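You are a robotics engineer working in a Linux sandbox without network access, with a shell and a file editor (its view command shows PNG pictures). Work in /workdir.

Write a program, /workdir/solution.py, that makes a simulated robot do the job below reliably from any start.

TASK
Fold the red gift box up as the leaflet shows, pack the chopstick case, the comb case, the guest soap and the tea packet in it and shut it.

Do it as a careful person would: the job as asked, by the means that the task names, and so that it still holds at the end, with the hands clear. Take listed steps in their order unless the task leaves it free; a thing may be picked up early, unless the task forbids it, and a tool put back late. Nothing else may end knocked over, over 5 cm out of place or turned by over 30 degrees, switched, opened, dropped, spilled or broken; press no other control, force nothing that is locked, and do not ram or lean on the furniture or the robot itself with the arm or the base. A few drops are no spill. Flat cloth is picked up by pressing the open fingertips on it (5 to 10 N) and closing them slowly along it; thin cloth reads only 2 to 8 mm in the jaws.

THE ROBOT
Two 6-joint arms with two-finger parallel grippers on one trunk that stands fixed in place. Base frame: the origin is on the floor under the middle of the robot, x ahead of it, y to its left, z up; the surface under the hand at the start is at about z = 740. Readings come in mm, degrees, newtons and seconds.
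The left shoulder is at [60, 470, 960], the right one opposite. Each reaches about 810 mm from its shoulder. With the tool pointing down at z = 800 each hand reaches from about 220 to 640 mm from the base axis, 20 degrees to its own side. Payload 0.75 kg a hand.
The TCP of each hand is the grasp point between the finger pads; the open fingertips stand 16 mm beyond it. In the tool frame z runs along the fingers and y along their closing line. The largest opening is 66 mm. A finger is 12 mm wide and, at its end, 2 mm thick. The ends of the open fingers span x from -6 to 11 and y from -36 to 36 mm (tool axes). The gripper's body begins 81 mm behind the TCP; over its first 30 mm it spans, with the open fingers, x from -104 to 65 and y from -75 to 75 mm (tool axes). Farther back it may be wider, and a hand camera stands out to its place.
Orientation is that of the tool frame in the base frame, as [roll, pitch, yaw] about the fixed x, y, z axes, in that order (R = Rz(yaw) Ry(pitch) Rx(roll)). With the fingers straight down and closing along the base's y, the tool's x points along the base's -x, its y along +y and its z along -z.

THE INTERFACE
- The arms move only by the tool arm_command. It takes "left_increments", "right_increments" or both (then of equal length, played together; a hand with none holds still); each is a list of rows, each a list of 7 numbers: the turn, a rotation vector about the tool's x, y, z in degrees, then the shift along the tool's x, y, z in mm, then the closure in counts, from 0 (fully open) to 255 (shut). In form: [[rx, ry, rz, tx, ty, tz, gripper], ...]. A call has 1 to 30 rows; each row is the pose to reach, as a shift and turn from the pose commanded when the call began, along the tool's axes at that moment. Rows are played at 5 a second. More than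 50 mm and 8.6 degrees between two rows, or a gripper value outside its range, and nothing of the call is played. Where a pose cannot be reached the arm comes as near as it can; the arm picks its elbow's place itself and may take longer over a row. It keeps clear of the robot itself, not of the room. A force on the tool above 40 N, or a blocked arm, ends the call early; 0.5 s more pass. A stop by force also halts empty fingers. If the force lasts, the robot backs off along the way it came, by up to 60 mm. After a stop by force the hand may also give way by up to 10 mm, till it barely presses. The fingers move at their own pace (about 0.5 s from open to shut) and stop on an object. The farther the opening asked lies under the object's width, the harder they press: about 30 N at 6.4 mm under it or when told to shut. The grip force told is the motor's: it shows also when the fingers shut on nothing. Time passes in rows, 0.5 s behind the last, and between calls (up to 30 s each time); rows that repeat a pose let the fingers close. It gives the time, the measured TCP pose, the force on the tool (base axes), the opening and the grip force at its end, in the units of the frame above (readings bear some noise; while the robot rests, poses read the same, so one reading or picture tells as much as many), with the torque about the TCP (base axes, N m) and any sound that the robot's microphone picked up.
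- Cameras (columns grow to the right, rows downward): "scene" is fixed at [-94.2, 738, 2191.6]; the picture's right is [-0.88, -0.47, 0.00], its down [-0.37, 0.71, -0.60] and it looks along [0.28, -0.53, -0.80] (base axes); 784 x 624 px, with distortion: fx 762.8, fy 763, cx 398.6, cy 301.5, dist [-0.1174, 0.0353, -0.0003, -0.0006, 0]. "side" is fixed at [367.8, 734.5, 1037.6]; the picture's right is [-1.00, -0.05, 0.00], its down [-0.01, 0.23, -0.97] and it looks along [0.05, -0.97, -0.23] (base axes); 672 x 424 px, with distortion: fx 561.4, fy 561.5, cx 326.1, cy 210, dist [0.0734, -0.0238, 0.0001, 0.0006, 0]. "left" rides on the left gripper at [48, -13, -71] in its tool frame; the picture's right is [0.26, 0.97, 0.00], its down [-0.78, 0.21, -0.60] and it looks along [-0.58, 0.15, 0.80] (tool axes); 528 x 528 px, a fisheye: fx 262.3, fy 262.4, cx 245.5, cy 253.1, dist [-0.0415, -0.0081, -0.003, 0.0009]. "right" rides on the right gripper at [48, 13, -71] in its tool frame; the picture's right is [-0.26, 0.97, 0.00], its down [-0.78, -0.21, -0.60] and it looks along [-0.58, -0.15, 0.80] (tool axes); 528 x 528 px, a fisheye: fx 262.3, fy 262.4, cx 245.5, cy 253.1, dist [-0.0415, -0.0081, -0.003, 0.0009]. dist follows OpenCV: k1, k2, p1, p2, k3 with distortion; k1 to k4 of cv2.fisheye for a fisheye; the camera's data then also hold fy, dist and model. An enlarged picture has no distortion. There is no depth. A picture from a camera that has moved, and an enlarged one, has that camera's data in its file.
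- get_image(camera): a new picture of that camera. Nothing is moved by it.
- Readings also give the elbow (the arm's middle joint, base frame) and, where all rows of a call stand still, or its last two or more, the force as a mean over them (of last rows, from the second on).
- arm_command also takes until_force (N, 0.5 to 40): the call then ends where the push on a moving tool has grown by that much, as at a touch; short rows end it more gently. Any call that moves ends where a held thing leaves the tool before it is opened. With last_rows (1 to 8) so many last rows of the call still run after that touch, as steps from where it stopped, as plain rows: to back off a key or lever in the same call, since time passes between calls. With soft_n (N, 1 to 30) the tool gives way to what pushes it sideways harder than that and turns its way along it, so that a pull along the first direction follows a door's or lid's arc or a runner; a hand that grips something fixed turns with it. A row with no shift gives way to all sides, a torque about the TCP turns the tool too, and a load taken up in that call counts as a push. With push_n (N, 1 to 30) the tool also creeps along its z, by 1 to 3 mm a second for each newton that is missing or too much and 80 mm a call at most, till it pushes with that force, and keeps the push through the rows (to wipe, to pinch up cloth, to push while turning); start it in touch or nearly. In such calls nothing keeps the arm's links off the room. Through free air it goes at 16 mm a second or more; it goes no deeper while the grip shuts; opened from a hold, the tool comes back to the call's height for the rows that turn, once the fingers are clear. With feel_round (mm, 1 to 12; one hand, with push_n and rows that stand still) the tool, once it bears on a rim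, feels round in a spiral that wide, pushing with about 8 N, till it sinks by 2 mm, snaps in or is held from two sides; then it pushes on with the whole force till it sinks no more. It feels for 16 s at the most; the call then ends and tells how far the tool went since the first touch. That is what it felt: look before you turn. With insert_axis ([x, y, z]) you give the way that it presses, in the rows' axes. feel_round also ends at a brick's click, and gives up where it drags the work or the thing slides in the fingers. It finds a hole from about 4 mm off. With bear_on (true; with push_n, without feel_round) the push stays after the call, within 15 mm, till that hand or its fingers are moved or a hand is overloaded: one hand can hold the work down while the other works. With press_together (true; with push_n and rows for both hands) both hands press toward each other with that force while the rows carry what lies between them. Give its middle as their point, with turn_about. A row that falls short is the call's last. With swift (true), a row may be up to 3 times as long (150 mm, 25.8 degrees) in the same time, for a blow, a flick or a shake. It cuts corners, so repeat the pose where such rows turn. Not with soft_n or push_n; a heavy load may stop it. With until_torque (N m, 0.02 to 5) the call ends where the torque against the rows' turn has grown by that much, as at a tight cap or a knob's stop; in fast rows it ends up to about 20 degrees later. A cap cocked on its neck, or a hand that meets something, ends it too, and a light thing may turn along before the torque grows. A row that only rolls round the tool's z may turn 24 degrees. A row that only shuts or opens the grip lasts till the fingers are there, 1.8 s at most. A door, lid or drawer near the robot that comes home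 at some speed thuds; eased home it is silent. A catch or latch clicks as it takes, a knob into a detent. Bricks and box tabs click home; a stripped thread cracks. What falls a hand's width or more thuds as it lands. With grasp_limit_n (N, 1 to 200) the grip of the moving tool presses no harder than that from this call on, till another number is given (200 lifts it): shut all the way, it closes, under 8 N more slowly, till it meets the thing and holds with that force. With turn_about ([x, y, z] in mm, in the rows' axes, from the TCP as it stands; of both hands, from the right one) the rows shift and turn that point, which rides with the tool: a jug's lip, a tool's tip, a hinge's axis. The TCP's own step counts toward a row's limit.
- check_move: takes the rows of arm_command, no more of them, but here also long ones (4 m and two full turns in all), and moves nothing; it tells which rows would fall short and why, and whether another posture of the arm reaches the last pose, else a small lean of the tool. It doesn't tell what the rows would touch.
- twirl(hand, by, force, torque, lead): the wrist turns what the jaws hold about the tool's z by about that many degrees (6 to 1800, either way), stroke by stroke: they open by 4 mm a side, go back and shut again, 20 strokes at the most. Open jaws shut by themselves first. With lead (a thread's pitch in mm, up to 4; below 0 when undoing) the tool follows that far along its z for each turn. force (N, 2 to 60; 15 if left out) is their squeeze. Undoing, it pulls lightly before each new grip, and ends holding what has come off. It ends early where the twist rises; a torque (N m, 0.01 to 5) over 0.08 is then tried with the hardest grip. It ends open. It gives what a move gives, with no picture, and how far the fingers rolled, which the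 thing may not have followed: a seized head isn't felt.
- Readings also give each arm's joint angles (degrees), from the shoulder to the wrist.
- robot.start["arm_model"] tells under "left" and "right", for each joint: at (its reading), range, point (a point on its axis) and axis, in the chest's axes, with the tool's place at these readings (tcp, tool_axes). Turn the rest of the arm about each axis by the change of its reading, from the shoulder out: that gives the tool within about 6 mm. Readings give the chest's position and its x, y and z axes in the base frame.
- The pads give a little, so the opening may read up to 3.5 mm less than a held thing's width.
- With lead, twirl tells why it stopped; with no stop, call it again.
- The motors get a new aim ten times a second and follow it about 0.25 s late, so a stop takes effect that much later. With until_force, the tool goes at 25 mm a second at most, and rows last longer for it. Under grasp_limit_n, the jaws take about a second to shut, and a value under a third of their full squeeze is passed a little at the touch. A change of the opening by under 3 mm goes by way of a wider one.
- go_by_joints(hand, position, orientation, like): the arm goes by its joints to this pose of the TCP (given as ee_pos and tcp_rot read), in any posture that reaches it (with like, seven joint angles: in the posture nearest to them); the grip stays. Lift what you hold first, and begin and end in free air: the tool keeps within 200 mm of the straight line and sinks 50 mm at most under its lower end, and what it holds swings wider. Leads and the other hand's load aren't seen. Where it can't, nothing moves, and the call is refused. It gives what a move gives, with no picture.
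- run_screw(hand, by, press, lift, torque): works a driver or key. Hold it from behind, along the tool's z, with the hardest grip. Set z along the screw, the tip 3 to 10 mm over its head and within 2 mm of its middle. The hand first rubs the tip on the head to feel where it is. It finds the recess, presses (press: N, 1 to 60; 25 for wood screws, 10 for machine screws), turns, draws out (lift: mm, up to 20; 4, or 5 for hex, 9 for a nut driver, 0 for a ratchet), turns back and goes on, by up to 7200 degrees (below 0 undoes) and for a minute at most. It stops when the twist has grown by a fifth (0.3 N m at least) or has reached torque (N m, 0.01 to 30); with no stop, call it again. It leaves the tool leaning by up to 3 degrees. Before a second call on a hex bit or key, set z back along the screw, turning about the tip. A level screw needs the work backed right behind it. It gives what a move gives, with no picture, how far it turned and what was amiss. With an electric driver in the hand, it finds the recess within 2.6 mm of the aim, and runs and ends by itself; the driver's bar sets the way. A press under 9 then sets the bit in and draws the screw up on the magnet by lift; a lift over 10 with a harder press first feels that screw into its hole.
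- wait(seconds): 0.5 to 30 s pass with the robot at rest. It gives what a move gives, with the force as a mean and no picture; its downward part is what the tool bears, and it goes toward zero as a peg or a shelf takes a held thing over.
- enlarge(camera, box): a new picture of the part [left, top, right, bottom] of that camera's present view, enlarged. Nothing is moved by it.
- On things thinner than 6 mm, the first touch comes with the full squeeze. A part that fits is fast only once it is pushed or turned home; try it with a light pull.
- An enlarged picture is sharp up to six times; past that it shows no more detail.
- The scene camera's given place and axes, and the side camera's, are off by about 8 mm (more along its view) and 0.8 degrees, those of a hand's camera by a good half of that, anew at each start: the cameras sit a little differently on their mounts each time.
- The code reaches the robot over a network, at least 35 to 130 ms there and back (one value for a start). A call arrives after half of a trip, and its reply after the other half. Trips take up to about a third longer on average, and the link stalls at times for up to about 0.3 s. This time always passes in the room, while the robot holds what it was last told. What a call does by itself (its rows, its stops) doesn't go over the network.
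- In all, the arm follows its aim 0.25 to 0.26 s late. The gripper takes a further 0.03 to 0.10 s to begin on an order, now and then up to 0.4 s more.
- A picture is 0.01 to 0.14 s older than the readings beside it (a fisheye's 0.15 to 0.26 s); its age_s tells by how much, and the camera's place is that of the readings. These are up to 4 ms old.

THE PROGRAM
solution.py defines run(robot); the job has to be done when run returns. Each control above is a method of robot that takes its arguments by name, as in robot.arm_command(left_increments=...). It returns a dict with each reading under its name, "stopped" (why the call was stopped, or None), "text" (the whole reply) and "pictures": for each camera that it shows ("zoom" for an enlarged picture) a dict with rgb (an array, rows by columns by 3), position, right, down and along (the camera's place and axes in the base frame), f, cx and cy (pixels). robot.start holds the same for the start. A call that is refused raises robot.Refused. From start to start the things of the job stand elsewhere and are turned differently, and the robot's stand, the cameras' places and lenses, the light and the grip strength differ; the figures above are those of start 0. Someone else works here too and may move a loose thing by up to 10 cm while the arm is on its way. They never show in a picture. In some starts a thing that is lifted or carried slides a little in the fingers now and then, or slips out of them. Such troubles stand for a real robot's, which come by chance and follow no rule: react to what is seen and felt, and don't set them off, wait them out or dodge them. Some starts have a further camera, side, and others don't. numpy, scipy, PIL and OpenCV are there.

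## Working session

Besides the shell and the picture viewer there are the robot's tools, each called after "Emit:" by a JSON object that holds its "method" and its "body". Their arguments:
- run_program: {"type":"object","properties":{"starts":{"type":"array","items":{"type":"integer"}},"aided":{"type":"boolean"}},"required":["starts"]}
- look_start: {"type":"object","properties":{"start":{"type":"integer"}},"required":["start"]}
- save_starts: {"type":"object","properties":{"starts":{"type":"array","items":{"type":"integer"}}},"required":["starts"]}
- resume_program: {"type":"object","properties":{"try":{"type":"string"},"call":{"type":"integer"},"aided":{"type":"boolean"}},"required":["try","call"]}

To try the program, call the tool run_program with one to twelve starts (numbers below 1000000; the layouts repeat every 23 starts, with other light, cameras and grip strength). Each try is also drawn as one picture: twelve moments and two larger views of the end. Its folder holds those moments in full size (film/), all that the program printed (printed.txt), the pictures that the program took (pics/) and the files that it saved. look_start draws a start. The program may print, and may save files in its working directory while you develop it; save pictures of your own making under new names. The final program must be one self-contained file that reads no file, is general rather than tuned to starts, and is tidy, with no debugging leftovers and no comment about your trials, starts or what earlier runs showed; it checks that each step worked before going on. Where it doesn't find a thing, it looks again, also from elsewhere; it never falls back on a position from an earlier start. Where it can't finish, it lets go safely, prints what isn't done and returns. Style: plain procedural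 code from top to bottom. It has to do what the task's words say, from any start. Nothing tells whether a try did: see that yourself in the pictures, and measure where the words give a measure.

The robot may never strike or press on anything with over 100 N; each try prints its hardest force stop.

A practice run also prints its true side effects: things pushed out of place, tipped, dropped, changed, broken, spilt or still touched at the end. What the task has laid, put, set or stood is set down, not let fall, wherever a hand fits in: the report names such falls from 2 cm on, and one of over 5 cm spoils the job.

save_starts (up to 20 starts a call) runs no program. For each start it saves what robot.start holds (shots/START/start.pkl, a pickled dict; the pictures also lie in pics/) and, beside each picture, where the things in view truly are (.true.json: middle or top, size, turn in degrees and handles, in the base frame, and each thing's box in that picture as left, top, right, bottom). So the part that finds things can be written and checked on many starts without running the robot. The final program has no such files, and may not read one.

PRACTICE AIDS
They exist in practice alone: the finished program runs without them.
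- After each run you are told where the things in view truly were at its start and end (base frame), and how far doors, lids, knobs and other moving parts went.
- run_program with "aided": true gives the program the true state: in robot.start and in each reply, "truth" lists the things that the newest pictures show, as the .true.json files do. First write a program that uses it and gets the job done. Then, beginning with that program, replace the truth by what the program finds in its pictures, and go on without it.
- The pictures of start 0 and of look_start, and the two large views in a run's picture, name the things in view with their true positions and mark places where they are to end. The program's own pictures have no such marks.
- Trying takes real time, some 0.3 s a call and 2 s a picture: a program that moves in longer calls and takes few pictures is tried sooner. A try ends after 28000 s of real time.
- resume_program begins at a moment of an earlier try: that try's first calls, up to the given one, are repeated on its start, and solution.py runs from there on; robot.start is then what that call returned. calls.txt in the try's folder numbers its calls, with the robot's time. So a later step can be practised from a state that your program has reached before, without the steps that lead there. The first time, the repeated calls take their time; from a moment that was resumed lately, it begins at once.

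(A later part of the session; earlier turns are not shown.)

Emit:
{"method": "run_program", "body": {"starts": [161,162,163,164,165,166,167,168,169,170,171,172], "aided": true}}

```text
start 161: the program ran to its end; ended at 1282 s after 683 calls; force stops 0; side effects: none; picture: runs/076_start161/film.png
truly, at the start (base frame, mm): red gift box middle [388.0, -198.0, 741.0], turned -109.0 degrees; chopstick case middle [323.0, 181.0, 748.0], turned -43.0 degrees; red gift box inside top [392.0, -199.0, 742.0], turned -109.0 degrees; comb case middle [441.0, -465.0, 748.0], turned -15.0 degrees; guest soap middle [525.0, 72.0, 749.0], turned 24.0 degrees; tea packet middle [553.0, -480.0, 749.0], turned -177.0 degrees; red gift box left front ear middle [350.0, -55.0, 741.0], turned to -0.0 degrees (shut 90.0, open 0.0); red gift box left wall top middle [440.0, -46.0, 741.0], turned to 0.0 degrees (shut 90.0, open 0.0); red gift box left outer wall middle [430.0, -75.0, 741.0], turned to 0.0 degrees (shut 90.0, open 0.0); red gift box left inner wall middle [450.0, -18.0, 741.0], turned to 0.0 degrees (shut 90.0, open 0.0); red gift box front wall middle [308.0, -170.0, 741.0], turned to 0.0 degrees (shut 90.0, open 0.0); red gift box right wall top middle [336.0, -349.0, 741.0], turned to 0.0 degrees (shut 90.0, open 0.0); red gift box right outer wall middle [346.0, -320.0, 741.0], turned to 0.0 degrees (shut 90.0, open 0.0); red gift box right inner wall middle [326.0, -378.0, 741.0], turned to 0.0 degrees (shut 90.0, open 0.0); red gift box right front ear middle [270.0, -287.0, 741.0], turned to -0.0 degrees (shut 90.0, open 0.0); red gift box left back ear middle [506.0, -108.0, 741.0], turned to 0.0 degrees (shut 90.0, open 0.0)
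truly, at the end (base frame, mm): red gift box middle [347.0, -32.0, 741.0], turned -89.0 degrees; chopstick case middle [333.0, -34.0, 768.0], turned 90.0 degrees; red gift box inside top [351.0, -32.0, 742.0], turned -89.0 degrees; comb case middle [353.0, -28.0, 750.0], turned 0.0 degrees; guest soap middle [343.0, 26.0, 751.0], turned 1.0 degrees; tea packet middle [344.0, -85.0, 751.0], turned -178.0 degrees; knurled post middle [325.0, 295.0, 780.0], turned 90.0 degrees; knurled post middle [415.0, 295.0, 780.0], turned 90.0 degrees; red gift box left wall top middle [346.0, 67.0, 798.0], turned to 94.0 degrees (shut 90.0, open 0.0); red gift box right wall top middle [349.0, -130.0, 798.0], turned to 90.8 degrees (shut 90.0, open 0.0); offer board middle [542.0, 310.0, 815.0], turned -90.0 degrees; red gift box left outer wall middle [346.0, 69.0, 770.0], turned to 89.5 degrees (shut 90.0, open 0.0); red gift box right outer wall middle [349.0, -133.0, 770.0], turned to 89.5 degrees (shut 90.0, open 0.0); red gift box left back ear middle [379.0, 67.0, 770.0], turned to 89.5 degrees (shut 90.0, open 0.0); red gift box left lid wing middle [350.0, 59.0, 775.0], turned to 94.2 degrees (shut 90.0, open 0.0); red gift box right back ear middle [382.0, -130.0, 770.0], turned to 89.5 degrees (shut 90.0, open 0.0)
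truly, parts that move: red gift box left front ear turns from 90 (shut) to 0 (open) degrees: -0 at the start, -8.8 to 146.9 on the way, 89.5 at the end; red gift box left wall top turns from 90 (shut) to 0 (open) degrees: 0 at the start, -1.5 to 124.1 on the way, 94 at the end; red gift box left outer wall turns from 90 (shut) to 0 (open) degrees: 0 at the start, -0.1 to 90.3 on the way, 89.5 at the end; red gift box left inner wall turns from 90 (shut) to 0 (open) degrees: 0 at the start, 0 to 105.3 on the way, 85.9 at the end; red gift box front wall turns from 90 (shut) to 0 (open) degrees: 0 at the start, 0 to 145 on the way, 84.8 at the end; red gift box right wall top turns from 90 (shut) to 0 (open) degrees: 0 at the start, 0 to 121.5 on the way, 90.8 at the end; red gift box right outer wall turns from 90 (shut) to 0 (open) degrees: 0 at the start, -0.1 to 90.3 on the way, 89.5 at the end; red gift box right inner wall turns from 90 (shut) to 0 (open) degrees: 0 at the start, 0 to 105.2 on the way, 88.7 at the end
DONE 1281 cpu 37

start 162: the program ran to its end; ended at 1226 s after 678 calls; force stops 0; side effects: none; picture: runs/076_start162/film.png
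truly, at the start (base frame, mm): red gift box middle [371.0, -160.0, 741.0], turned -95.0 degrees; chopstick case middle [406.0, 178.0, 748.0], turned -20.0 degrees; red gift box inside top [375.0, -160.0, 742.0], turned -95.0 degrees; comb case middle [572.0, -459.0, 748.0], turned -76.0 degrees; guest soap middle [341.0, 293.0, 749.0], turned 175.0 degrees; tea packet middle [559.0, -361.0, 749.0], turned 176.0 degrees; red gift box right inner wall middle [355.0, -350.0, 741.0], turned to 0.0 degrees (shut 90.0, open 0.0); red gift box right wall top middle [358.0, -320.0, 741.0], turned to 0.0 degrees (shut 90.0, open 0.0); red gift box right outer wall middle [360.0, -289.0, 741.0], turned to 0.0 degrees (shut 90.0, open 0.0); red gift box right back ear middle [443.0, -290.0, 741.0], turned to 0.0 degrees (shut 90.0, open 0.0); red gift box right front ear middle [278.0, -276.0, 741.0], turned to -0.0 degrees (shut 90.0, open 0.0); red gift box right lid wing middle [531.0, -288.0, 741.0], turned to 0.0 degrees (shut 90.0, open 0.0); red gift box left front ear middle [299.0, -30.0, 741.0], turned to -0.0 degrees (shut 90.0, open 0.0); red gift box left inner wall middle [388.0, 30.0, 741.0], turned to 0.0 degrees (shut 90.0, open 0.0); red gift box back wall middle [456.0, -167.0, 741.0], turned to -0.0 degrees (shut 90.0, open 0.0); red gift box front wall middle [287.0, -153.0, 741.0], turned to 0.0 degrees (shut 90.0, open 0.0)
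truly, at the end (base frame, mm): red gift box middle [342.0, -29.0, 741.0], turned -91.0 degrees; chopstick case middle [328.0, -27.0, 768.0], turned -91.0 degrees; red gift box inside top [346.0, -29.0, 742.0], turned -91.0 degrees; comb case middle [341.0, -28.0, 750.0], turned -1.0 degrees; guest soap middle [338.0, 28.0, 751.0], turned -2.0 degrees; tea packet middle [339.0, -81.0, 751.0], turned 179.0 degrees; knurled post middle [325.0, 345.0, 780.0], turned 90.0 degrees; knurled post middle [415.0, 345.0, 780.0], turned 90.0 degrees; red gift box left wall top middle [344.0, 70.0, 798.0], turned to 91.8 degrees (shut 90.0, open 0.0); red gift box right wall top middle [341.0, -128.0, 798.0], turned to 89.7 degrees (shut 90.0, open 0.0); red gift box left outer wall middle [344.0, 72.0, 770.0], turned to 89.5 degrees (shut 90.0, open 0.0); red gift box right outer wall middle [341.0, -130.0, 770.0], turned to 89.5 degrees (shut 90.0, open 0.0); red gift box right back ear middle [374.0, -128.0, 770.0], turned to 89.5 degrees (shut 90.0, open 0.0); red gift box left lid wing middle [348.0, 62.0, 774.0], turned to 93.0 degrees (shut 90.0, open 0.0); red gift box left back ear middle [377.0, 69.0, 770.0], turned to 89.5 degrees (shut 90.0, open 0.0); red gift box right lid wing middle [345.0, -120.0, 775.0], turned to 94.3 degrees (shut 90.0, open 0.0)
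truly, parts that move: red gift box right inner wall turns from 90 (shut) to 0 (open) degrees: 0 at the start, 0 to 106.5 on the way, 89.9 at the end; red gift box right wall top turns from 90 (shut) to 0 (open) degrees: 0 at the start, 0 to 126.4 on the way, 89.7 at the end; red gift box right outer wall turns from 90 (shut) to 0 (open) degrees: 0 at the start, 0 to 90.3 on the way, 89.5 at the end; red gift box right back ear turns from 90 (shut) to 0 (open) degrees: 0 at the start, -1.2 to 141.2 on the way, 89.5 at the end; red gift box right front ear turns from 90 (shut) to 0 (open) degrees: -0 at the start, -6.8 to 145.8 on the way, 89.5 at the end; red gift box right lid wing turns from 90 (shut) to 0 (open) degrees: 0 at the start, 0 to 158.3 on the way, 94.3 at the end; red gift box left front ear turns from 90 (shut) to 0 (open) degrees: -0 at the start, -6.7 to 145.6 on the way, 89.5 at the end; red gift box left inner wall turns from 90 (shut) to 0 (open) degrees: 0 at the start, 0 to 106.6 on the way, 88.2 at the end
DONE 1225 cpu 38

start 163: the program ran to its end; ended at 1236 s after 700 calls; force stops 0; side effects: none; picture: runs/076_start163/film.png
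truly, at the start (base frame, mm): red gift box middle [402.0, -102.0, 741.0], turned -127.0 degrees; chopstick case middle [324.0, 193.0, 748.0], turned 54.0 degrees; red gift box inside top [405.0, -105.0, 742.0], turned -127.0 degrees; comb case middle [300.0, -528.0, 748.0], turned -64.0 degrees; guest soap middle [502.0, 108.0, 751.0], turned 73.0 degrees; tea packet middle [413.0, -440.0, 749.0], turned -32.0 degrees; red gift box right lid wing middle [469.0, -295.0, 741.0], turned to 0.0 degrees (shut 90.0, open 0.0); red gift box right back ear middle [394.0, -250.0, 741.0], turned to -0.0 degrees (shut 90.0, open 0.0); red gift box lid middle [536.0, -203.0, 741.0], turned to 0.0 degrees (shut 90.0, open 0.0); red gift box right inner wall middle [287.0, -255.0, 741.0], turned to -0.0 degrees (shut 90.0, open 0.0); red gift box right wall top middle [306.0, -230.0, 741.0], turned to -0.0 degrees (shut 90.0, open 0.0); red gift box tuck flap middle [600.0, -252.0, 741.0], turned to 0.0 degrees (shut 90.0, open 0.0); red gift box right outer wall middle [324.0, -206.0, 741.0], turned to -0.0 degrees (shut 90.0, open 0.0); red gift box front wall middle [335.0, -52.0, 741.0], turned to 0.0 degrees (shut 90.0, open 0.0); red gift box back wall middle [470.0, -153.0, 741.0], turned to -0.0 degrees (shut 90.0, open 0.0); red gift box left front ear middle [410.0, 46.0, 741.0], turned to -0.0 degrees (shut 90.0, open 0.0)
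truly, at the end (base frame, mm): red gift box middle [341.0, -34.0, 741.0], turned -91.0 degrees; chopstick case middle [326.0, -35.0, 768.0], turned 88.0 degrees; red gift box inside top [345.0, -34.0, 742.0], turned -91.0 degrees; comb case middle [341.0, -34.0, 750.0], turned 0.0 degrees; guest soap middle [342.0, 23.0, 751.0], turned -3.0 degrees; tea packet middle [340.0, -88.0, 751.0], turned 0.0 degrees; knurled post middle [325.0, 295.0, 780.0], turned 90.0 degrees; knurled post middle [415.0, 295.0, 780.0], turned 90.0 degrees; red gift box left wall top middle [342.0, 65.0, 798.0], turned to 92.0 degrees (shut 90.0, open 0.0); red gift box right wall top middle [339.0, -133.0, 798.0], turned to 91.5 degrees (shut 90.0, open 0.0); offer board middle [542.0, 310.0, 815.0], turned -90.0 degrees; red gift box left outer wall middle [342.0, 67.0, 770.0], turned to 89.5 degrees (shut 90.0, open 0.0); red gift box left lid wing middle [347.0, 57.0, 774.0], turned to 92.1 degrees (shut 90.0, open 0.0); red gift box left back ear middle [376.0, 64.0, 770.0], turned to 89.5 degrees (shut 90.0, open 0.0); red gift box left inner wall middle [342.0, 62.0, 770.0], turned to 88.0 degrees (shut 90.0, open 0.0); red gift box right outer wall middle [339.0, -135.0, 770.0], turned to 89.5 degrees (shut 90.0, open 0.0)
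truly, parts that move: red gift box right lid wing turns from 90 (shut) to 0 (open) degrees: 0 at the start, 0 to 160.5 on the way, 95.7 at the end; red gift box right back ear turns from 90 (shut) to 0 (open) degrees: -0 at the start, -1.2 to 147.5 on the way, 89.5 at the end; red gift box lid turns from 90 (shut) to 0 (open) degrees: 0 at the start, -3.4 to 96.4 on the way, 96.4 at the end; red gift box right inner wall turns from 90 (shut) to 0 (open) degrees: -0 at the start, -0 to 90.3 on the way, 88 at the end; red gift box right wall top turns from 90 (shut) to 0 (open) degrees: -0 at the start, -0 to 126.7 on the way, 91.5 at the end; red gift box tuck flap turns from 90 (shut) to 0 (open) degrees: 0 at the start, 0 to 111.5 on the way, 82.5 at the end; red gift box right outer wall turns from 90 (shut) to 0 (open) degrees: -0 at the start, -0.1 to 90.4 on the way, 89.5 at the end; red gift box front wall turns from 90 (shut) to 0 (open) degrees: 0 at the start, 0 to 146.6 on the way, 84.7 at the end
DONE 1236 cpu 37

start 164: the program ran to its end; ended at 1270 s after 679 calls; force stops 0; side effects: none; picture: runs/076_start164/film.png
truly, at the start (base frame, mm): red gift box middle [354.0, -122.0, 741.0], turned -61.0 degrees; chopstick case middle [342.0, 250.0, 748.0], turned -51.0 degrees; red gift box inside top [357.0, -120.0, 742.0], turned -61.0 degrees; comb case middle [422.0, -419.0, 748.0], turned 14.0 degrees; guest soap middle [521.0, 156.0, 749.0], turned 93.0 degrees; tea packet middle [587.0, -398.0, 749.0], turned -158.0 degrees; red gift box left back ear middle [366.0, 26.0, 741.0], turned to 0.0 degrees (shut 90.0, open 0.0); red gift box left wall top middle [275.0, 18.0, 741.0], turned to 0.0 degrees (shut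 90.0, open 0.0); red gift box left inner wall middle [260.0, 44.0, 741.0], turned to 0.0 degrees (shut 90.0, open 0.0); red gift box left outer wall middle [290.0, -9.0, 741.0], turned to 0.0 degrees (shut 90.0, open 0.0); red gift box left lid wing middle [446.0, 60.0, 741.0], turned to 0.0 degrees (shut 90.0, open 0.0); red gift box back wall middle [427.0, -80.0, 741.0], turned to -0.0 degrees (shut 90.0, open 0.0); red gift box right front ear middle [342.0, -270.0, 741.0], turned to -0.0 degrees (shut 90.0, open 0.0); red gift box right wall top middle [432.0, -262.0, 741.0], turned to 0.0 degrees (shut 90.0, open 0.0); red gift box right inner wall middle [447.0, -288.0, 741.0], turned to 0.0 degrees (shut 90.0, open 0.0); red gift box right outer wall middle [417.0, -235.0, 741.0], turned to 0.0 degrees (shut 90.0, open 0.0)
truly, at the end (base frame, mm): red gift box middle [349.0, -30.0, 741.0], turned -91.0 degrees; chopstick case middle [335.0, -31.0, 768.0], turned -91.0 degrees; red gift box inside top [353.0, -30.0, 742.0], turned -91.0 degrees; comb case middle [346.0, -33.0, 750.0], turned 179.0 degrees; guest soap middle [353.0, 26.0, 751.0], turned -1.0 degrees; tea packet middle [348.0, -88.0, 751.0], turned 179.0 degrees; knurled post middle [325.0, 345.0, 780.0], turned 90.0 degrees; knurled post middle [415.0, 345.0, 780.0], turned 90.0 degrees; red gift box left wall top middle [351.0, 68.0, 798.0], turned to 90.7 degrees (shut 90.0, open 0.0); red gift box right wall top middle [346.0, -129.0, 798.0], turned to 89.3 degrees (shut 90.0, open 0.0); red gift box left outer wall middle [351.0, 71.0, 770.0], turned to 89.5 degrees (shut 90.0, open 0.0); red gift box left lid wing middle [356.0, 61.0, 774.0], turned to 92.3 degrees (shut 90.0, open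 0.0); red gift box right outer wall middle [346.0, -131.0, 770.0], turned to 89.5 degrees (shut 90.0, open 0.0); red gift box left back ear middle [385.0, 67.0, 770.0], turned to 89.5 degrees (shut 90.0, open 0.0); red gift box left inner wall middle [351.0, 66.0, 770.0], turned to 89.3 degrees (shut 90.0, open 0.0); offer board middle [542.0, 360.0, 815.0], turned -90.0 degrees
truly, parts that move: red gift box left back ear turns from 90 (shut) to 0 (open) degrees: 0 at the start, -11.9 to 146.1 on the way, 89.5 at the end; red gift box left wall top turns from 90 (shut) to 0 (open) degrees: 0 at the start, -1.3 to 123.8 on the way, 90.7 at the end; red gift box left inner wall turns from 90 (shut) to 0 (open) degrees: 0 at the start, 0 to 106.7 on the way, 89.3 at the end; red gift box left outer wall turns from 90 (shut) to 0 (open) degrees: 0 at the start, -0.1 to 90.6 on the way, 89.5 at the end; red gift box left lid wing turns from 90 (shut) to 0 (open) degrees: 0 at the start, -12.2 to 155.1 on the way, 92.3 at the end; red gift box back wall turns from 90 (shut) to 0 (open) degrees: -0 at the start, -0.8 to 85.4 on the way, 85.3 at the end; red gift box right front ear turns from 90 (shut) to 0 (open) degrees: -0 at the start, -5.9 to 150.1 on the way, 89.4 at the end; red gift box right wall top turns from 90 (shut) to 0 (open) degrees: 0 at the start, 0 to 123.2 on the way, 89.3 at the end
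DONE 1270 cpu 35

start 165: the program ran to its end; ended at 1221 s after 693 calls; force stops 0; side effects: none; picture: runs/076_start165/film.png
truly, at the start (base frame, mm): red gift box middle [374.0, -106.0, 741.0], turned -63.0 degrees; chopstick case middle [261.0, 217.0, 748.0], turned -87.0 degrees; red gift box inside top [378.0, -104.0, 742.0], turned -63.0 degrees; comb case middle [298.0, -530.0, 748.0], turned 37.0 degrees; guest soap middle [610.0, 84.0, 750.0], turned -140.0 degrees; tea packet middle [474.0, -404.0, 749.0], turned 13.0 degrees; red gift box left outer wall middle [315.0, 10.0, 741.0], turned to 0.0 degrees (shut 90.0, open 0.0); red gift box left back ear middle [392.0, 42.0, 741.0], turned to 0.0 degrees (shut 90.0, open 0.0); red gift box left wall top middle [301.0, 37.0, 741.0], turned to 0.0 degrees (shut 90.0, open 0.0); red gift box left inner wall middle [288.0, 64.0, 741.0], turned to 0.0 degrees (shut 90.0, open 0.0); red gift box left front ear middle [245.0, -34.0, 741.0], turned to -0.0 degrees (shut 90.0, open 0.0); red gift box left lid wing middle [474.0, 73.0, 741.0], turned to 0.0 degrees (shut 90.0, open 0.0); red gift box back wall middle [450.0, -67.0, 741.0], turned to -0.0 degrees (shut 90.0, open 0.0); red gift box lid middle [524.0, -29.0, 741.0], turned to -0.0 degrees (shut 90.0, open 0.0); red gift box front wall middle [300.0, -144.0, 741.0], turned to 0.0 degrees (shut 90.0, open 0.0); red gift box right inner wall middle [461.0, -275.0, 741.0], turned to -0.0 degrees (shut 90.0, open 0.0)
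truly, at the end (base frame, mm): red gift box middle [342.0, -21.0, 741.0], turned -90.0 degrees; chopstick case middle [328.0, -19.0, 768.0], turned 90.0 degrees; red gift box inside top [346.0, -21.0, 742.0], turned -90.0 degrees; comb case middle [340.0, -21.0, 750.0], turned -180.0 degrees; guest soap middle [335.0, 31.0, 751.0], turned -180.0 degrees; tea packet middle [343.0, -73.0, 751.0], turned -179.0 degrees; knurled post middle [325.0, 345.0, 780.0], turned 90.0 degrees; knurled post middle [415.0, 345.0, 780.0], turned 90.0 degrees; red gift box left wall top middle [342.0, 78.0, 798.0], turned to 94.1 degrees (shut 90.0, open 0.0); red gift box right wall top middle [342.0, -119.0, 798.0], turned to 89.7 degrees (shut 90.0, open 0.0); red gift box left outer wall middle [342.0, 80.0, 770.0], turned to 89.5 degrees (shut 90.0, open 0.0); red gift box left back ear middle [375.0, 78.0, 770.0], turned to 89.5 degrees (shut 90.0, open 0.0); red gift box left lid wing middle [346.0, 70.0, 775.0], turned to 93.9 degrees (shut 90.0, open 0.0); red gift box left inner wall middle [342.0, 76.0, 770.0], turned to 85.8 degrees (shut 90.0, open 0.0); offer board middle [542.0, 360.0, 815.0], turned -90.0 degrees; red gift box right outer wall middle [342.0, -122.0, 770.0], turned to 89.5 degrees (shut 90.0, open 0.0)
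truly, parts that move: red gift box left outer wall turns from 90 (shut) to 0 (open) degrees: 0 at the start, -0.1 to 90.9 on the way, 89.5 at the end; red gift box left back ear turns from 90 (shut) to 0 (open) degrees: 0 at the start, -11.6 to 146.9 on the way, 89.5 at the end; red gift box left wall top turns from 90 (shut) to 0 (open) degrees: 0 at the start, -0.7 to 128.6 on the way, 94.1 at the end; red gift box left inner wall turns from 90 (shut) to 0 (open) degrees: 0 at the start, 0 to 90.9 on the way, 85.8 at the end; red gift box left front ear turns from 90 (shut) to 0 (open) degrees: -0 at the start, -9.5 to 147.3 on the way, 89.5 at the end; red gift box left lid wing turns from 90 (shut) to 0 (open) degrees: 0 at the start, -12.6 to 157.7 on the way, 93.9 at the end; red gift box back wall turns from 90 (shut) to 0 (open) degrees: -0 at the start, -0.8 to 85.9 on the way, 85.9 at the end; red gift box lid turns from 90 (shut) to 0 (open) degrees: -0 at the start, -3.2 to 96.3 on the way, 96.2 at the end
DONE 1221 cpu 36

start 166: the program ran to its end; ended at 1241 s after 676 calls; force stops 0; side effects: none; picture: runs/076_start166/film.png
truly, at the start (base frame, mm): red gift box middle [363.0, -113.0, 741.0], turned -100.0 degrees; chopstick case middle [397.0, 193.0, 748.0], turned -157.0 degrees; red gift box inside top [367.0, -114.0, 742.0], turned -100.0 degrees; comb case middle [296.0, -409.0, 748.0], turned 105.0 degrees; guest soap middle [406.0, 285.0, 749.0], turned -149.0 degrees; tea packet middle [441.0, -380.0, 749.0], turned 24.0 degrees; red gift box right wall top middle [336.0, -271.0, 741.0], turned to 0.0 degrees (shut 90.0, open 0.0); red gift box right outer wall middle [341.0, -241.0, 741.0], turned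 to 0.0 degrees (shut 90.0, open 0.0); red gift box left front ear middle [302.0, 22.0, 741.0], turned to -0.0 degrees (shut 90.0, open 0.0); red gift box right inner wall middle [331.0, -301.0, 741.0], turned to 0.0 degrees (shut 90.0, open 0.0); red gift box right front ear middle [261.0, -220.0, 741.0], turned to -0.0 degrees (shut 90.0, open 0.0); red gift box right back ear middle [424.0, -248.0, 741.0], turned to 0.0 degrees (shut 90.0, open 0.0); red gift box left outer wall middle [385.0, 15.0, 741.0], turned to 0.0 degrees (shut 90.0, open 0.0); red gift box front wall middle [280.0, -99.0, 741.0], turned to 0.0 degrees (shut 90.0, open 0.0); red gift box left wall top middle [390.0, 45.0, 741.0], turned to 0.0 degrees (shut 90.0, open 0.0); red gift box left inner wall middle [395.0, 75.0, 741.0], turned to 0.0 degrees (shut 90.0, open 0.0)
truly, at the end (base frame, mm): red gift box middle [338.0, -21.0, 741.0], turned -92.0 degrees; chopstick case middle [327.0, -17.0, 768.0], turned -92.0 degrees; red gift box inside top [342.0, -21.0, 742.0], turned -92.0 degrees; comb case middle [340.0, -20.0, 750.0], turned 179.0 degrees; guest soap middle [338.0, 33.0, 751.0], turned 177.0 degrees; tea packet middle [333.0, -74.0, 751.0], turned 178.0 degrees; knurled post middle [325.0, 345.0, 780.0], turned 90.0 degrees; knurled post middle [415.0, 345.0, 780.0], turned 90.0 degrees; red gift box left wall top middle [341.0, 78.0, 798.0], turned to 95.5 degrees (shut 90.0, open 0.0); red gift box right wall top middle [335.0, -119.0, 798.0], turned to 91.1 degrees (shut 90.0, open 0.0); red gift box left outer wall middle [341.0, 80.0, 770.0], turned to 89.5 degrees (shut 90.0, open 0.0); red gift box right outer wall middle [335.0, -122.0, 770.0], turned to 89.5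 degrees (shut 90.0, open 0.0); red gift box left lid wing middle [345.0, 70.0, 775.0], turned to 94.5 degrees (shut 90.0, open 0.0); red gift box left inner wall middle [341.0, 76.0, 770.0], turned to 84.4 degrees (shut 90.0, open 0.0); red gift box left back ear middle [374.0, 77.0, 770.0], turned to 89.5 degrees (shut 90.0, open 0.0); red gift box left front ear middle [307.0, 79.0, 770.0], turned to 89.5 degrees (shut 90.0, open 0.0)
truly, parts that move: red gift box right wall top turns from 90 (shut) to 0 (open) degrees: 0 at the start, 0 to 125 on the way, 91.1 at the end; red gift box right outer wall turns from 90 (shut) to 0 (open) degrees: 0 at the start, 0 to 90.3 on the way, 89.5 at the end; red gift box left front ear turns from 90 (shut) to 0 (open) degrees: -0 at the start, -6.8 to 150.3 on the way, 89.5 at the end; red gift box right inner wall turns from 90 (shut) to 0 (open) degrees: 0 at the start, 0 to 92.3 on the way, 88.3 at the end; red gift box right front ear turns from 90 (shut) to 0 (open) degrees: -0 at the start, -6.9 to 147.8 on the way, 89.5 at the end; red gift box right back ear turns from 90 (shut) to 0 (open) degrees: 0 at the start, -1.2 to 146.9 on the way, 89.5 at the end; red gift box left outer wall turns from 90 (shut) to 0 (open) degrees: 0 at the start, -0.1 to 90.4 on the way, 89.5 at the end; red gift box front wall turns from 90 (shut) to 0 (open) degrees: 0 at the start, 0 to 144 on the way, 85 at the end
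DONE 1240 cpu 33

start 167: the program ran to its end; ended at 1204 s after 674 calls; force stops 0; side effects: none; picture: runs/076_start167/film.png
truly, at the start (base frame, mm): red gift box middle [325.0, -95.0, 741.0], turned -87.0 degrees; chopstick case middle [380.0, 207.0, 748.0], turned 61.0 degrees; red gift box inside top [329.0, -95.0, 742.0], turned -87.0 degrees; comb case middle [463.0, -514.0, 748.0], turned -70.0 degrees; guest soap middle [544.0, 100.0, 749.0], turned -96.0 degrees; tea packet middle [552.0, -351.0, 749.0], turned 0.0 degrees; red gift box left outer wall middle [318.0, 34.0, 741.0], turned to 0.0 degrees (shut 90.0, open 0.0); red gift box left wall top middle [316.0, 65.0, 741.0], turned to 0.0 degrees (shut 90.0, open 0.0); red gift box left back ear middle [401.0, 32.0, 741.0], turned to 0.0 degrees (shut 90.0, open 0.0); red gift box left inner wall middle [314.0, 95.0, 741.0], turned to 0.0 degrees (shut 90.0, open 0.0); red gift box left front ear middle [235.0, 23.0, 741.0], turned to -0.0 degrees (shut 90.0, open 0.0); red gift box left lid wing middle [488.0, 28.0, 741.0], turned to 0.0 degrees (shut 90.0, open 0.0); red gift box back wall middle [409.0, -90.0, 741.0], turned to -0.0 degrees (shut 90.0, open 0.0); red gift box right inner wall middle [335.0, -285.0, 741.0], turned to 0.0 degrees (shut 90.0, open 0.0); red gift box front wall middle [241.0, -100.0, 741.0], turned to 0.0 degrees (shut 90.0, open 0.0); red gift box right wall top middle [334.0, -255.0, 741.0], turned to 0.0 degrees (shut 90.0, open 0.0)
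truly, at the end (base frame, mm): red gift box middle [345.0, -21.0, 741.0], turned -91.0 degrees; chopstick case middle [335.0, -21.0, 768.0], turned 90.0 degrees; red gift box inside top [349.0, -21.0, 742.0], turned -91.0 degrees; comb case middle [348.0, -23.0, 750.0], turned 0.0 degrees; guest soap middle [340.0, 32.0, 751.0], turned -1.0 degrees; tea packet middle [345.0, -74.0, 751.0], turned -180.0 degrees; knurled post middle [325.0, 345.0, 780.0], turned 90.0 degrees; knurled post middle [415.0, 345.0, 780.0], turned 90.0 degrees; red gift box left wall top middle [346.0, 78.0, 798.0], turned to 91.1 degrees (shut 90.0, open 0.0); red gift box right wall top middle [344.0, -119.0, 798.0], turned to 91.4 degrees (shut 90.0, open 0.0); red gift box left outer wall middle [346.0, 80.0, 770.0], turned to 89.5 degrees (shut 90.0, open 0.0); offer board middle [542.0, 360.0, 815.0], turned -90.0 degrees; red gift box right outer wall middle [344.0, -122.0, 770.0], turned to 89.5 degrees (shut 90.0, open 0.0); red gift box right back ear middle [377.0, -120.0, 770.0], turned to 89.5 degrees (shut 90.0, open 0.0); red gift box left lid wing middle [350.0, 71.0, 774.0], turned to 92.9 degrees (shut 90.0, open 0.0); red gift box left back ear middle [380.0, 78.0, 770.0], turned to 89.5 degrees (shut 90.0, open 0.0)
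truly, parts that move: red gift box left outer wall turns from 90 (shut) to 0 (open) degrees: 0 at the start, -0.1 to 90.7 on the way, 89.5 at the end; red gift box left wall top turns from 90 (shut) to 0 (open) degrees: 0 at the start, -1 to 129.7 on the way, 91.1 at the end; red gift box left back ear turns from 90 (shut) to 0 (open) degrees: 0 at the start, -11.2 to 146.7 on the way, 89.5 at the end; red gift box left inner wall turns from 90 (shut) to 0 (open) degrees: 0 at the start, 0 to 106.7 on the way, 88.9 at the end; red gift box left front ear turns from 90 (shut) to 0 (open) degrees: -0 at the start, -9.3 to 148.7 on the way, 89.5 at the end; red gift box left lid wing turns from 90 (shut) to 0 (open) degrees: 0 at the start, -17.2 to 156 on the way, 92.9 at the end; red gift box back wall turns from 90 (shut) to 0 (open) degrees: -0 at the start, -0.8 to 85.9 on the way, 85.8 at the end; red gift box right inner wall turns from 90 (shut) to 0 (open) degrees: 0 at the start, 0 to 104.7 on the way, 88.1 at the end
DONE 1204 cpu 35

start 168: the program ran to its end; ended at 1271 s after 700 calls; force stops 0; side effects: none; picture: runs/076_start168/film.png
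truly, at the start (base frame, mm): red gift box middle [345.0, -85.0, 741.0], turned -60.0 degrees; chopstick case middle [396.0, 224.0, 748.0], turned -7.0 degrees; red gift box inside top [348.0, -83.0, 742.0], turned -60.0 degrees; comb case middle [282.0, -401.0, 748.0], turned 115.0 degrees; guest soap middle [518.0, 134.0, 750.0], turned -48.0 degrees; tea packet middle [459.0, -384.0, 749.0], turned -99.0 degrees; red gift box left back ear middle [354.0, 63.0, 741.0], turned to 0.0 degrees (shut 90.0, open 0.0); red gift box left outer wall middle [279.0, 26.0, 741.0], turned to 0.0 degrees (shut 90.0, open 0.0); red gift box left wall top middle [264.0, 53.0, 741.0], turned to -0.0 degrees (shut 90.0, open 0.0); red gift box left lid wing middle [434.0, 99.0, 741.0], turned to 0.0 degrees (shut 90.0, open 0.0); red gift box right inner wall middle [441.0, -250.0, 741.0], turned to -0.0 degrees (shut 90.0, open 0.0); red gift box left inner wall middle [248.0, 79.0, 741.0], turned to -0.0 degrees (shut 90.0, open 0.0); red gift box right wall top middle [426.0, -224.0, 741.0], turned to -0.0 degrees (shut 90.0, open 0.0); red gift box back wall middle [418.0, -43.0, 741.0], turned to -0.0 degrees (shut 90.0, open 0.0); red gift box right outer wall middle [410.0, -197.0, 741.0], turned to -0.0 degrees (shut 90.0, open 0.0); red gift box lid middle [490.0, 0.0, 741.0], turned to -0.0 degrees (shut 90.0, open 0.0)
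truly, at the end (base frame, mm): red gift box middle [347.0, -33.0, 741.0], turned -90.0 degrees; chopstick case middle [334.0, -33.0, 768.0], turned -91.0 degrees; red gift box inside top [351.0, -33.0, 742.0], turned -90.0 degrees; comb case middle [348.0, -30.0, 750.0], turned -1.0 degrees; guest soap middle [345.0, 26.0, 751.0], turned 179.0 degrees; tea packet middle [344.0, -85.0, 751.0], turned -1.0 degrees; knurled post middle [325.0, 345.0, 780.0], turned 90.0 degrees; knurled post middle [415.0, 345.0, 780.0], turned 90.0 degrees; red gift box right wall top middle [347.0, -132.0, 798.0], turned to 88.4 degrees (shut 90.0, open 0.0); red gift box left wall top middle [348.0, 65.0, 798.0], turned to 90.0 degrees (shut 90.0, open 0.0); red gift box right outer wall middle [347.0, -134.0, 770.0], turned to 89.5 degrees (shut 90.0, open 0.0); red gift box left outer wall middle [348.0, 68.0, 770.0], turned to 89.5 degrees (shut 90.0, open 0.0); red gift box right back ear middle [381.0, -132.0, 770.0], turned to 89.5 degrees (shut 90.0, open 0.0); red gift box right lid wing middle [352.0, -124.0, 775.0], turned to 94.4 degrees (shut 90.0, open 0.0); red gift box right inner wall middle [347.0, -129.0, 770.0], turned to 91.2 degrees (shut 90.0, open 0.0); red gift box left back ear middle [381.0, 65.0, 770.0], turned to 89.5 degrees (shut 90.0, open 0.0)
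truly, parts that move: red gift box left back ear turns from 90 (shut) to 0 (open) degrees: 0 at the start, -11.8 to 148.7 on the way, 89.5 at the end; red gift box left outer wall turns from 90 (shut) to 0 (open) degrees: 0 at the start, -0.1 to 90.6 on the way, 89.5 at the end; red gift box left wall top turns from 90 (shut) to 0 (open) degrees: -0 at the start, -1.4 to 127.4 on the way, 90 at the end; red gift box left lid wing turns from 90 (shut) to 0 (open) degrees: 0 at the start, -13.5 to 155.9 on the way, 92.8 at the end; red gift box right inner wall turns from 90 (shut) to 0 (open) degrees: -0 at the start, -0 to 105.8 on the way, 91.2 at the end; red gift box left inner wall turns from 90 (shut) to 0 (open) degrees: -0 at the start, -0 to 106.2 on the way, 90 at the end; red gift box right wall top turns from 90 (shut) to 0 (open) degrees: -0 at the start, -0 to 125.6 on the way, 88.4 at the end; red gift box back wall turns from 90 (shut) to 0 (open) degrees: -0 at the start, -0.8 to 85.7 on the way, 85.6 at the end
DONE 1271 cpu 38

start 169: the program ran to its end; ended at 1322 s after 743 calls; force stops 0; side effects: none; picture: runs/076_start169/film.png
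truly, at the start (base frame, mm): red gift box middle [406.0, -130.0, 741.0], turned -122.0 degrees; chopstick case middle [602.0, 90.0, 748.0], turned 145.0 degrees; red gift box inside top [409.0, -132.0, 742.0], turned -122.0 degrees; comb case middle [362.0, -394.0, 748.0], turned 77.0 degrees; guest soap middle [455.0, 140.0, 749.0], turned 112.0 degrees; tea packet middle [682.0, -351.0, 749.0], turned -167.0 degrees; red gift box left front ear middle [402.0, 19.0, 741.0], turned to -0.0 degrees (shut 90.0, open 0.0); red gift box right back ear middle [410.0, -278.0, 741.0], turned to 0.0 degrees (shut 90.0, open 0.0); red gift box right lid wing middle [488.0, -317.0, 741.0], turned to 0.0 degrees (shut 90.0, open 0.0); red gift box front wall middle [335.0, -85.0, 741.0], turned to 0.0 degrees (shut 90.0, open 0.0); red gift box left outer wall middle [475.0, -20.0, 741.0], turned to 0.0 degrees (shut 90.0, open 0.0); red gift box left wall top middle [492.0, 6.0, 741.0], turned to 0.0 degrees (shut 90.0, open 0.0); red gift box right wall top middle [320.0, -265.0, 741.0], turned to 0.0 degrees (shut 90.0, open 0.0); red gift box right outer wall middle [337.0, -239.0, 741.0], turned to 0.0 degrees (shut 90.0, open 0.0); red gift box right inner wall middle [304.0, -291.0, 741.0], turned to 0.0 degrees (shut 90.0, open 0.0); red gift box left inner wall middle [508.0, 31.0, 741.0], turned to 0.0 degrees (shut 90.0, open 0.0)
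truly, at the end (base frame, mm): red gift box middle [349.0, -29.0, 741.0], turned -90.0 degrees; chopstick case middle [334.0, -30.0, 768.0], turned 90.0 degrees; red gift box inside top [353.0, -29.0, 742.0], turned -90.0 degrees; comb case middle [348.0, -28.0, 750.0], turned -179.0 degrees; guest soap middle [344.0, 25.0, 751.0], turned -180.0 degrees; tea packet middle [346.0, -81.0, 751.0], turned 179.0 degrees; knurled post middle [325.0, 345.0, 780.0], turned 90.0 degrees; knurled post middle [415.0, 345.0, 780.0], turned 90.0 degrees; red gift box left wall top middle [348.0, 69.0, 798.0], turned to 92.7 degrees (shut 90.0, open 0.0); red gift box right wall top middle [349.0, -128.0, 798.0], turned to 90.1 degrees (shut 90.0, open 0.0); offer board middle [542.0, 360.0, 815.0], turned -90.0 degrees; red gift box left outer wall middle [348.0, 72.0, 770.0], turned to 89.5 degrees (shut 90.0, open 0.0); red gift box right outer wall middle [349.0, -130.0, 770.0], turned to 89.5 degrees (shut 90.0, open 0.0); red gift box left back ear middle [381.0, 69.0, 770.0], turned to 89.5 degrees (shut 90.0, open 0.0); red gift box left lid wing middle [352.0, 62.0, 774.0], turned to 93.1 degrees (shut 90.0, open 0.0); red gift box left inner wall middle [348.0, 67.0, 770.0], turned to 87.3 degrees (shut 90.0, open 0.0)
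truly, parts that move: red gift box left front ear turns from 90 (shut) to 0 (open) degrees: -0 at the start, -7.1 to 146.4 on the way, 89.5 at the end; red gift box right back ear turns from 90 (shut) to 0 (open) degrees: 0 at the start, -1.2 to 146 on the way, 89.5 at the end; red gift box right lid wing turns from 90 (shut) to 0 (open) degrees: 0 at the start, 0 to 157.1 on the way, 93.6 at the end; red gift box front wall turns from 90 (shut) to 0 (open) degrees: 0 at the start, 0 to 144.2 on the way, 85.5 at the end; red gift box left outer wall turns from 90 (shut) to 0 (open) degrees: 0 at the start, -0.1 to 91 on the way, 89.5 at the end; red gift box left wall top turns from 90 (shut) to 0 (open) degrees: 0 at the start, -1.4 to 129.2 on the way, 92.7 at the end; red gift box right wall top turns from 90 (shut) to 0 (open) degrees: 0 at the start, 0 to 126.4 on the way, 90.1 at the end; red gift box right outer wall turns from 90 (shut) to 0 (open) degrees: 0 at the start, -0.1 to 90.3 on the way, 89.5 at the end
DONE 1322 cpu 39

start 170: the program ran to its end; ended at 1269 s after 701 calls; force stops 1, the hardest at 40 N; side effects: none; picture: runs/076_start170/film.png
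truly, at the start (base frame, mm): red gift box middle [362.0, -110.0, 741.0], turned -92.0 degrees; chopstick case middle [322.0, 215.0, 748.0], turned -45.0 degrees; red gift box inside top [366.0, -110.0, 742.0], turned -92.0 degrees; comb case middle [309.0, -510.0, 748.0], turned -144.0 degrees; guest soap middle [538.0, 106.0, 749.0], turned 88.0 degrees; tea packet middle [552.0, -375.0, 749.0], turned 98.0 degrees; red gift box left outer wall middle [366.0, 20.0, 741.0], turned to 0.0 degrees (shut 90.0, open 0.0); red gift box left wall top middle [367.0, 51.0, 741.0], turned to 0.0 degrees (shut 90.0, open 0.0); red gift box left front ear middle [283.0, 15.0, 741.0], turned to -0.0 degrees (shut 90.0, open 0.0); red gift box left inner wall middle [367.0, 81.0, 741.0], turned to 0.0 degrees (shut 90.0, open 0.0); red gift box left back ear middle [448.0, 11.0, 741.0], turned to 0.0 degrees (shut 90.0, open 0.0); red gift box front wall middle [278.0, -107.0, 741.0], turned to 0.0 degrees (shut 90.0, open 0.0); red gift box back wall middle [447.0, -112.0, 741.0], turned to -0.0 degrees (shut 90.0, open 0.0); red gift box left lid wing middle [535.0, 0.0, 741.0], turned to 0.0 degrees (shut 90.0, open 0.0); red gift box lid middle [530.0, -114.0, 741.0], turned to -0.0 degrees (shut 90.0, open 0.0); red gift box right inner wall middle [357.0, -300.0, 741.0], turned to 0.0 degrees (shut 90.0, open 0.0)
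truly, at the end (base frame, mm): red gift box middle [343.0, -29.0, 741.0], turned -90.0 degrees; chopstick case middle [330.0, -31.0, 768.0], turned 90.0 degrees; red gift box inside top [347.0, -29.0, 742.0], turned -90.0 degrees; guest soap middle [339.0, 22.0, 751.0], turned -180.0 degrees; tea packet middle [338.0, -85.0, 751.0], turned 180.0 degrees; knurled post middle [325.0, 345.0, 780.0], turned 90.0 degrees; knurled post middle [415.0, 345.0, 780.0], turned 90.0 degrees; red gift box right wall top middle [342.0, -128.0, 798.0], turned to 89.5 degrees (shut 90.0, open 0.0); red gift box left wall top middle [343.0, 69.0, 798.0], turned to 90.8 degrees (shut 90.0, open 0.0); red gift box right outer wall middle [342.0, -130.0, 770.0], turned to 89.5 degrees (shut 90.0, open 0.0); red gift box left outer wall middle [343.0, 72.0, 770.0], turned to 89.5 degrees (shut 90.0, open 0.0); offer board middle [542.0, 360.0, 815.0], turned -90.0 degrees; red gift box right back ear middle [376.0, -128.0, 770.0], turned to 89.5 degrees (shut 90.0, open 0.0); red gift box left back ear middle [377.0, 69.0, 770.0], turned to 89.5 degrees (shut 90.0, open 0.0); red gift box right lid wing middle [347.0, -120.0, 775.0], turned to 94.7 degrees (shut 90.0, open 0.0); red gift box left lid wing middle [348.0, 62.0, 775.0], turned to 93.9 degrees (shut 90.0, open 0.0)
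truly, parts that move: red gift box left outer wall turns from 90 (shut) to 0 (open) degrees: 0 at the start, -0.1 to 90.4 on the way, 89.5 at the end; red gift box left wall top turns from 90 (shut) to 0 (open) degrees: 0 at the start, -1.5 to 128.9 on the way, 90.8 at the end; red gift box left front ear turns from 90 (shut) to 0 (open) degrees: -0 at the start, -11 to 148.3 on the way, 89.5 at the end; red gift box left inner wall turns from 90 (shut) to 0 (open) degrees: 0 at the start, 0 to 106.9 on the way, 89.2 at the end; red gift box left back ear turns from 90 (shut) to 0 (open) degrees: 0 at the start, -12 to 148.1 on the way, 89.5 at the end; red gift box front wall turns from 90 (shut) to 0 (open) degrees: 0 at the start, 0 to 146 on the way, 84.8 at the end; red gift box back wall turns from 90 (shut) to 0 (open) degrees: -0 at the start, -0.7 to 85.7 on the way, 85.7 at the end; red gift box left lid wing turns from 90 (shut) to 0 (open) degrees: 0 at the start, -14 to 157.7 on the way, 93.9 at the end
DONE 1269 cpu 40

start 171: the program ran to its end; ended at 1228 s after 690 calls; force stops 0; side effects: none; picture: runs/076_start171/film.png
truly, at the start (base frame, mm): red gift box middle [369.0, -85.0, 741.0], turned -68.0 degrees; chopstick case middle [326.0, 253.0, 748.0], turned 1.0 degrees; red gift box inside top [372.0, -83.0, 742.0], turned -68.0 degrees; comb case middle [400.0, -446.0, 748.0], turned -134.0 degrees; guest soap middle [592.0, 150.0, 749.0], turned 95.0 degrees; tea packet middle [592.0, -260.0, 749.0], turned 35.0 degrees; red gift box right inner wall middle [441.0, -261.0, 741.0], turned to 0.0 degrees (shut 90.0, open 0.0); red gift box right wall top middle [430.0, -233.0, 741.0], turned to 0.0 degrees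 (shut 90.0, open 0.0); red gift box right outer wall middle [418.0, -204.0, 741.0], turned to 0.0 degrees (shut 90.0, open 0.0); red gift box right front ear middle [339.0, -230.0, 741.0], turned to -0.0 degrees (shut 90.0, open 0.0); red gift box left wall top middle [308.0, 64.0, 741.0], turned to 0.0 degrees (shut 90.0, open 0.0); red gift box left inner wall middle [296.0, 92.0, 741.0], turned to 0.0 degrees (shut 90.0, open 0.0); red gift box left outer wall middle [319.0, 35.0, 741.0], turned to 0.0 degrees (shut 90.0, open 0.0); red gift box right back ear middle [492.0, -167.0, 741.0], turned to 0.0 degrees (shut 90.0, open 0.0); red gift box left front ear middle [245.0, -2.0, 741.0], turned to -0.0 degrees (shut 90.0, open 0.0); red gift box left back ear middle [398.0, 61.0, 741.0], turned to 0.0 degrees (shut 90.0, open 0.0)
truly, at the end (base frame, mm): red gift box middle [353.0, -27.0, 741.0], turned -90.0 degrees; chopstick case middle [340.0, -24.0, 768.0], turned 90.0 degrees; red gift box inside top [357.0, -27.0, 742.0], turned -90.0 degrees; comb case middle [352.0, -26.0, 750.0], turned -1.0 degrees; guest soap middle [349.0, 32.0, 751.0], turned -180.0 degrees; tea packet middle [347.0, -79.0, 751.0], turned 0.0 degrees; knurled post middle [325.0, 345.0, 780.0], turned 90.0 degrees; knurled post middle [415.0, 345.0, 780.0], turned 90.0 degrees; red gift box left wall top middle [353.0, 72.0, 798.0], turned to 95.8 degrees (shut 90.0, open 0.0); red gift box right wall top middle [354.0, -126.0, 798.0], turned to 89.6 degrees (shut 90.0, open 0.0); offer board middle [542.0, 360.0, 815.0], turned -90.0 degrees; red gift box left outer wall middle [353.0, 74.0, 770.0], turned to 89.5 degrees (shut 90.0, open 0.0); red gift box right outer wall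 middle [354.0, -128.0, 770.0], turned to 89.5 degrees (shut 90.0, open 0.0); red gift box left lid wing middle [358.0, 65.0, 774.0], turned to 91.5 degrees (shut 90.0, open 0.0); red gift box left back ear middle [387.0, 71.0, 770.0], turned to 89.5 degrees (shut 90.0, open 0.0); red gift box right back ear middle [387.0, -126.0, 770.0], turned to 89.5 degrees (shut 90.0, open 0.0)
truly, parts that move: red gift box right inner wall turns from 90 (shut) to 0 (open) degrees: 0 at the start, 0 to 91.9 on the way, 89.8 at the end; red gift box right wall top turns from 90 (shut) to 0 (open) degrees: 0 at the start, 0 to 123.9 on the way, 89.6 at the end; red gift box right outer wall turns from 90 (shut) to 0 (open) degrees: 0 at the start, -0.4 to 90.4 on the way, 89.5 at the end; red gift box right front ear turns from 90 (shut) to 0 (open) degrees: -0 at the start, -10.8 to 149.3 on the way, 89.5 at the end; red gift box left wall top turns from 90 (shut) to 0 (open) degrees: 0 at the start, -0.7 to 124.7 on the way, 95.8 at the end; red gift box left inner wall turns from 90 (shut) to 0 (open) degrees: 0 at the start, 0 to 93.9 on the way, 84.1 at the end; red gift box left outer wall turns from 90 (shut) to 0 (open) degrees: 0 at the start, -0.1 to 90.7 on the way, 89.5 at the end; red gift box right back ear turns from 90 (shut) to 0 (open) degrees: 0 at the start, -1.2 to 149.5 on the way, 89.5 at the end
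DONE 1228 cpu 38

start 172: the program ran to its end; ended at 1238 s after 680 calls; force stops 0; side effects: none; picture: runs/076_start172/film.png
truly, at the start (base frame, mm): red gift box middle [340.0, -68.0, 741.0], turned -114.0 degrees; chopstick case middle [393.0, 214.0, 748.0], turned -62.0 degrees; red gift box inside top [344.0, -70.0, 742.0], turned -114.0 degrees; comb case middle [331.0, -492.0, 748.0], turned -78.0 degrees; guest soap middle [554.0, 142.0, 749.0], turned 100.0 degrees; tea packet middle [572.0, -325.0, 749.0], turned 171.0 degrees; red gift box left front ear middle [314.0, 78.0, 741.0], turned to -0.0 degrees (shut 90.0, open 0.0); red gift box left outer wall middle [393.0, 50.0, 741.0], turned to 0.0 degrees (shut 90.0, open 0.0); red gift box left wall top middle [405.0, 79.0, 741.0], turned to 0.0 degrees (shut 90.0, open 0.0); red gift box right back ear middle [366.0, -214.0, 741.0], turned to 0.0 degrees (shut 90.0, open 0.0); red gift box left inner wall middle [417.0, 106.0, 741.0], turned to 0.0 degrees (shut 90.0, open 0.0); red gift box right outer wall middle [288.0, -186.0, 741.0], turned to 0.0 degrees (shut 90.0, open 0.0); red gift box right wall top middle [276.0, -215.0, 741.0], turned to 0.0 degrees (shut 90.0, open 0.0); red gift box front wall middle [263.0, -34.0, 741.0], turned to 0.0 degrees (shut 90.0, open 0.0); red gift box right lid wing middle [449.0, -241.0, 741.0], turned to 0.0 degrees (shut 90.0, open 0.0); red gift box left back ear middle [466.0, 11.0, 741.0], turned to 0.0 degrees (shut 90.0, open 0.0)
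truly, at the end (base frame, mm): red gift box middle [348.0, -22.0, 741.0], turned -88.0 degrees; chopstick case middle [336.0, -22.0, 768.0], turned -89.0 degrees; red gift box inside top [352.0, -22.0, 742.0], turned -88.0 degrees; comb case middle [348.0, -21.0, 750.0], turned 3.0 degrees; guest soap middle [346.0, 29.0, 751.0], turned -178.0 degrees; tea packet middle [350.0, -75.0, 751.0], turned -178.0 degrees; knurled post middle [325.0, 345.0, 780.0], turned 90.0 degrees; knurled post middle [415.0, 345.0, 780.0], turned 90.0 degrees; red gift box left wall top middle [345.0, 76.0, 798.0], turned to 93.6 degrees (shut 90.0, open 0.0); red gift box right wall top middle [351.0, -121.0, 798.0], turned to 89.1 degrees (shut 90.0, open 0.0); offer board middle [542.0, 360.0, 815.0], turned -90.0 degrees; red gift box left outer wall middle [345.0, 79.0, 770.0], turned to 89.5 degrees (shut 90.0, open 0.0); red gift box left back ear middle [378.0, 77.0, 770.0], turned to 89.5 degrees (shut 90.0, open 0.0); red gift box left lid wing middle [349.0, 69.0, 774.0], turned to 92.1 degrees (shut 90.0, open 0.0); red gift box left inner wall middle [345.0, 74.0, 770.0], turned to 86.2 degrees (shut 90.0, open 0.0); red gift box left front ear middle [311.0, 75.0, 770.0], turned to 89.5 degrees (shut 90.0, open 0.0)
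truly, parts that move: red gift box left front ear turns from 90 (shut) to 0 (open) degrees: -0 at the start, -8.6 to 145.4 on the way, 89.5 at the end; red gift box left outer wall turns from 90 (shut) to 0 (open) degrees: 0 at the start, -0.1 to 90.9 on the way, 89.5 at the end; red gift box left wall top turns from 90 (shut) to 0 (open) degrees: 0 at the start, -1.5 to 121.8 on the way, 93.6 at the end; red gift box right back ear turns from 90 (shut) to 0 (open) degrees: 0 at the start, -1.2 to 143.5 on the way, 89.5 at the end; red gift box left inner wall turns from 90 (shut) to 0 (open) degrees: 0 at the start, 0 to 94 on the way, 86.2 at the end; red gift box right outer wall turns from 90 (shut) to 0 (open) degrees: 0 at the start, 0 to 90.3 on the way, 89.5 at the end; red gift box right wall top turns from 90 (shut) to 0 (open) degrees: 0 at the start, 0 to 122.5 on the way, 89.1 at the end; red gift box front wall turns from 90 (shut) to 0 (open) degrees: 0 at the start, 0 to 144.9 on the way, 84.7 at the end
DONE 1237 cpu 36
```

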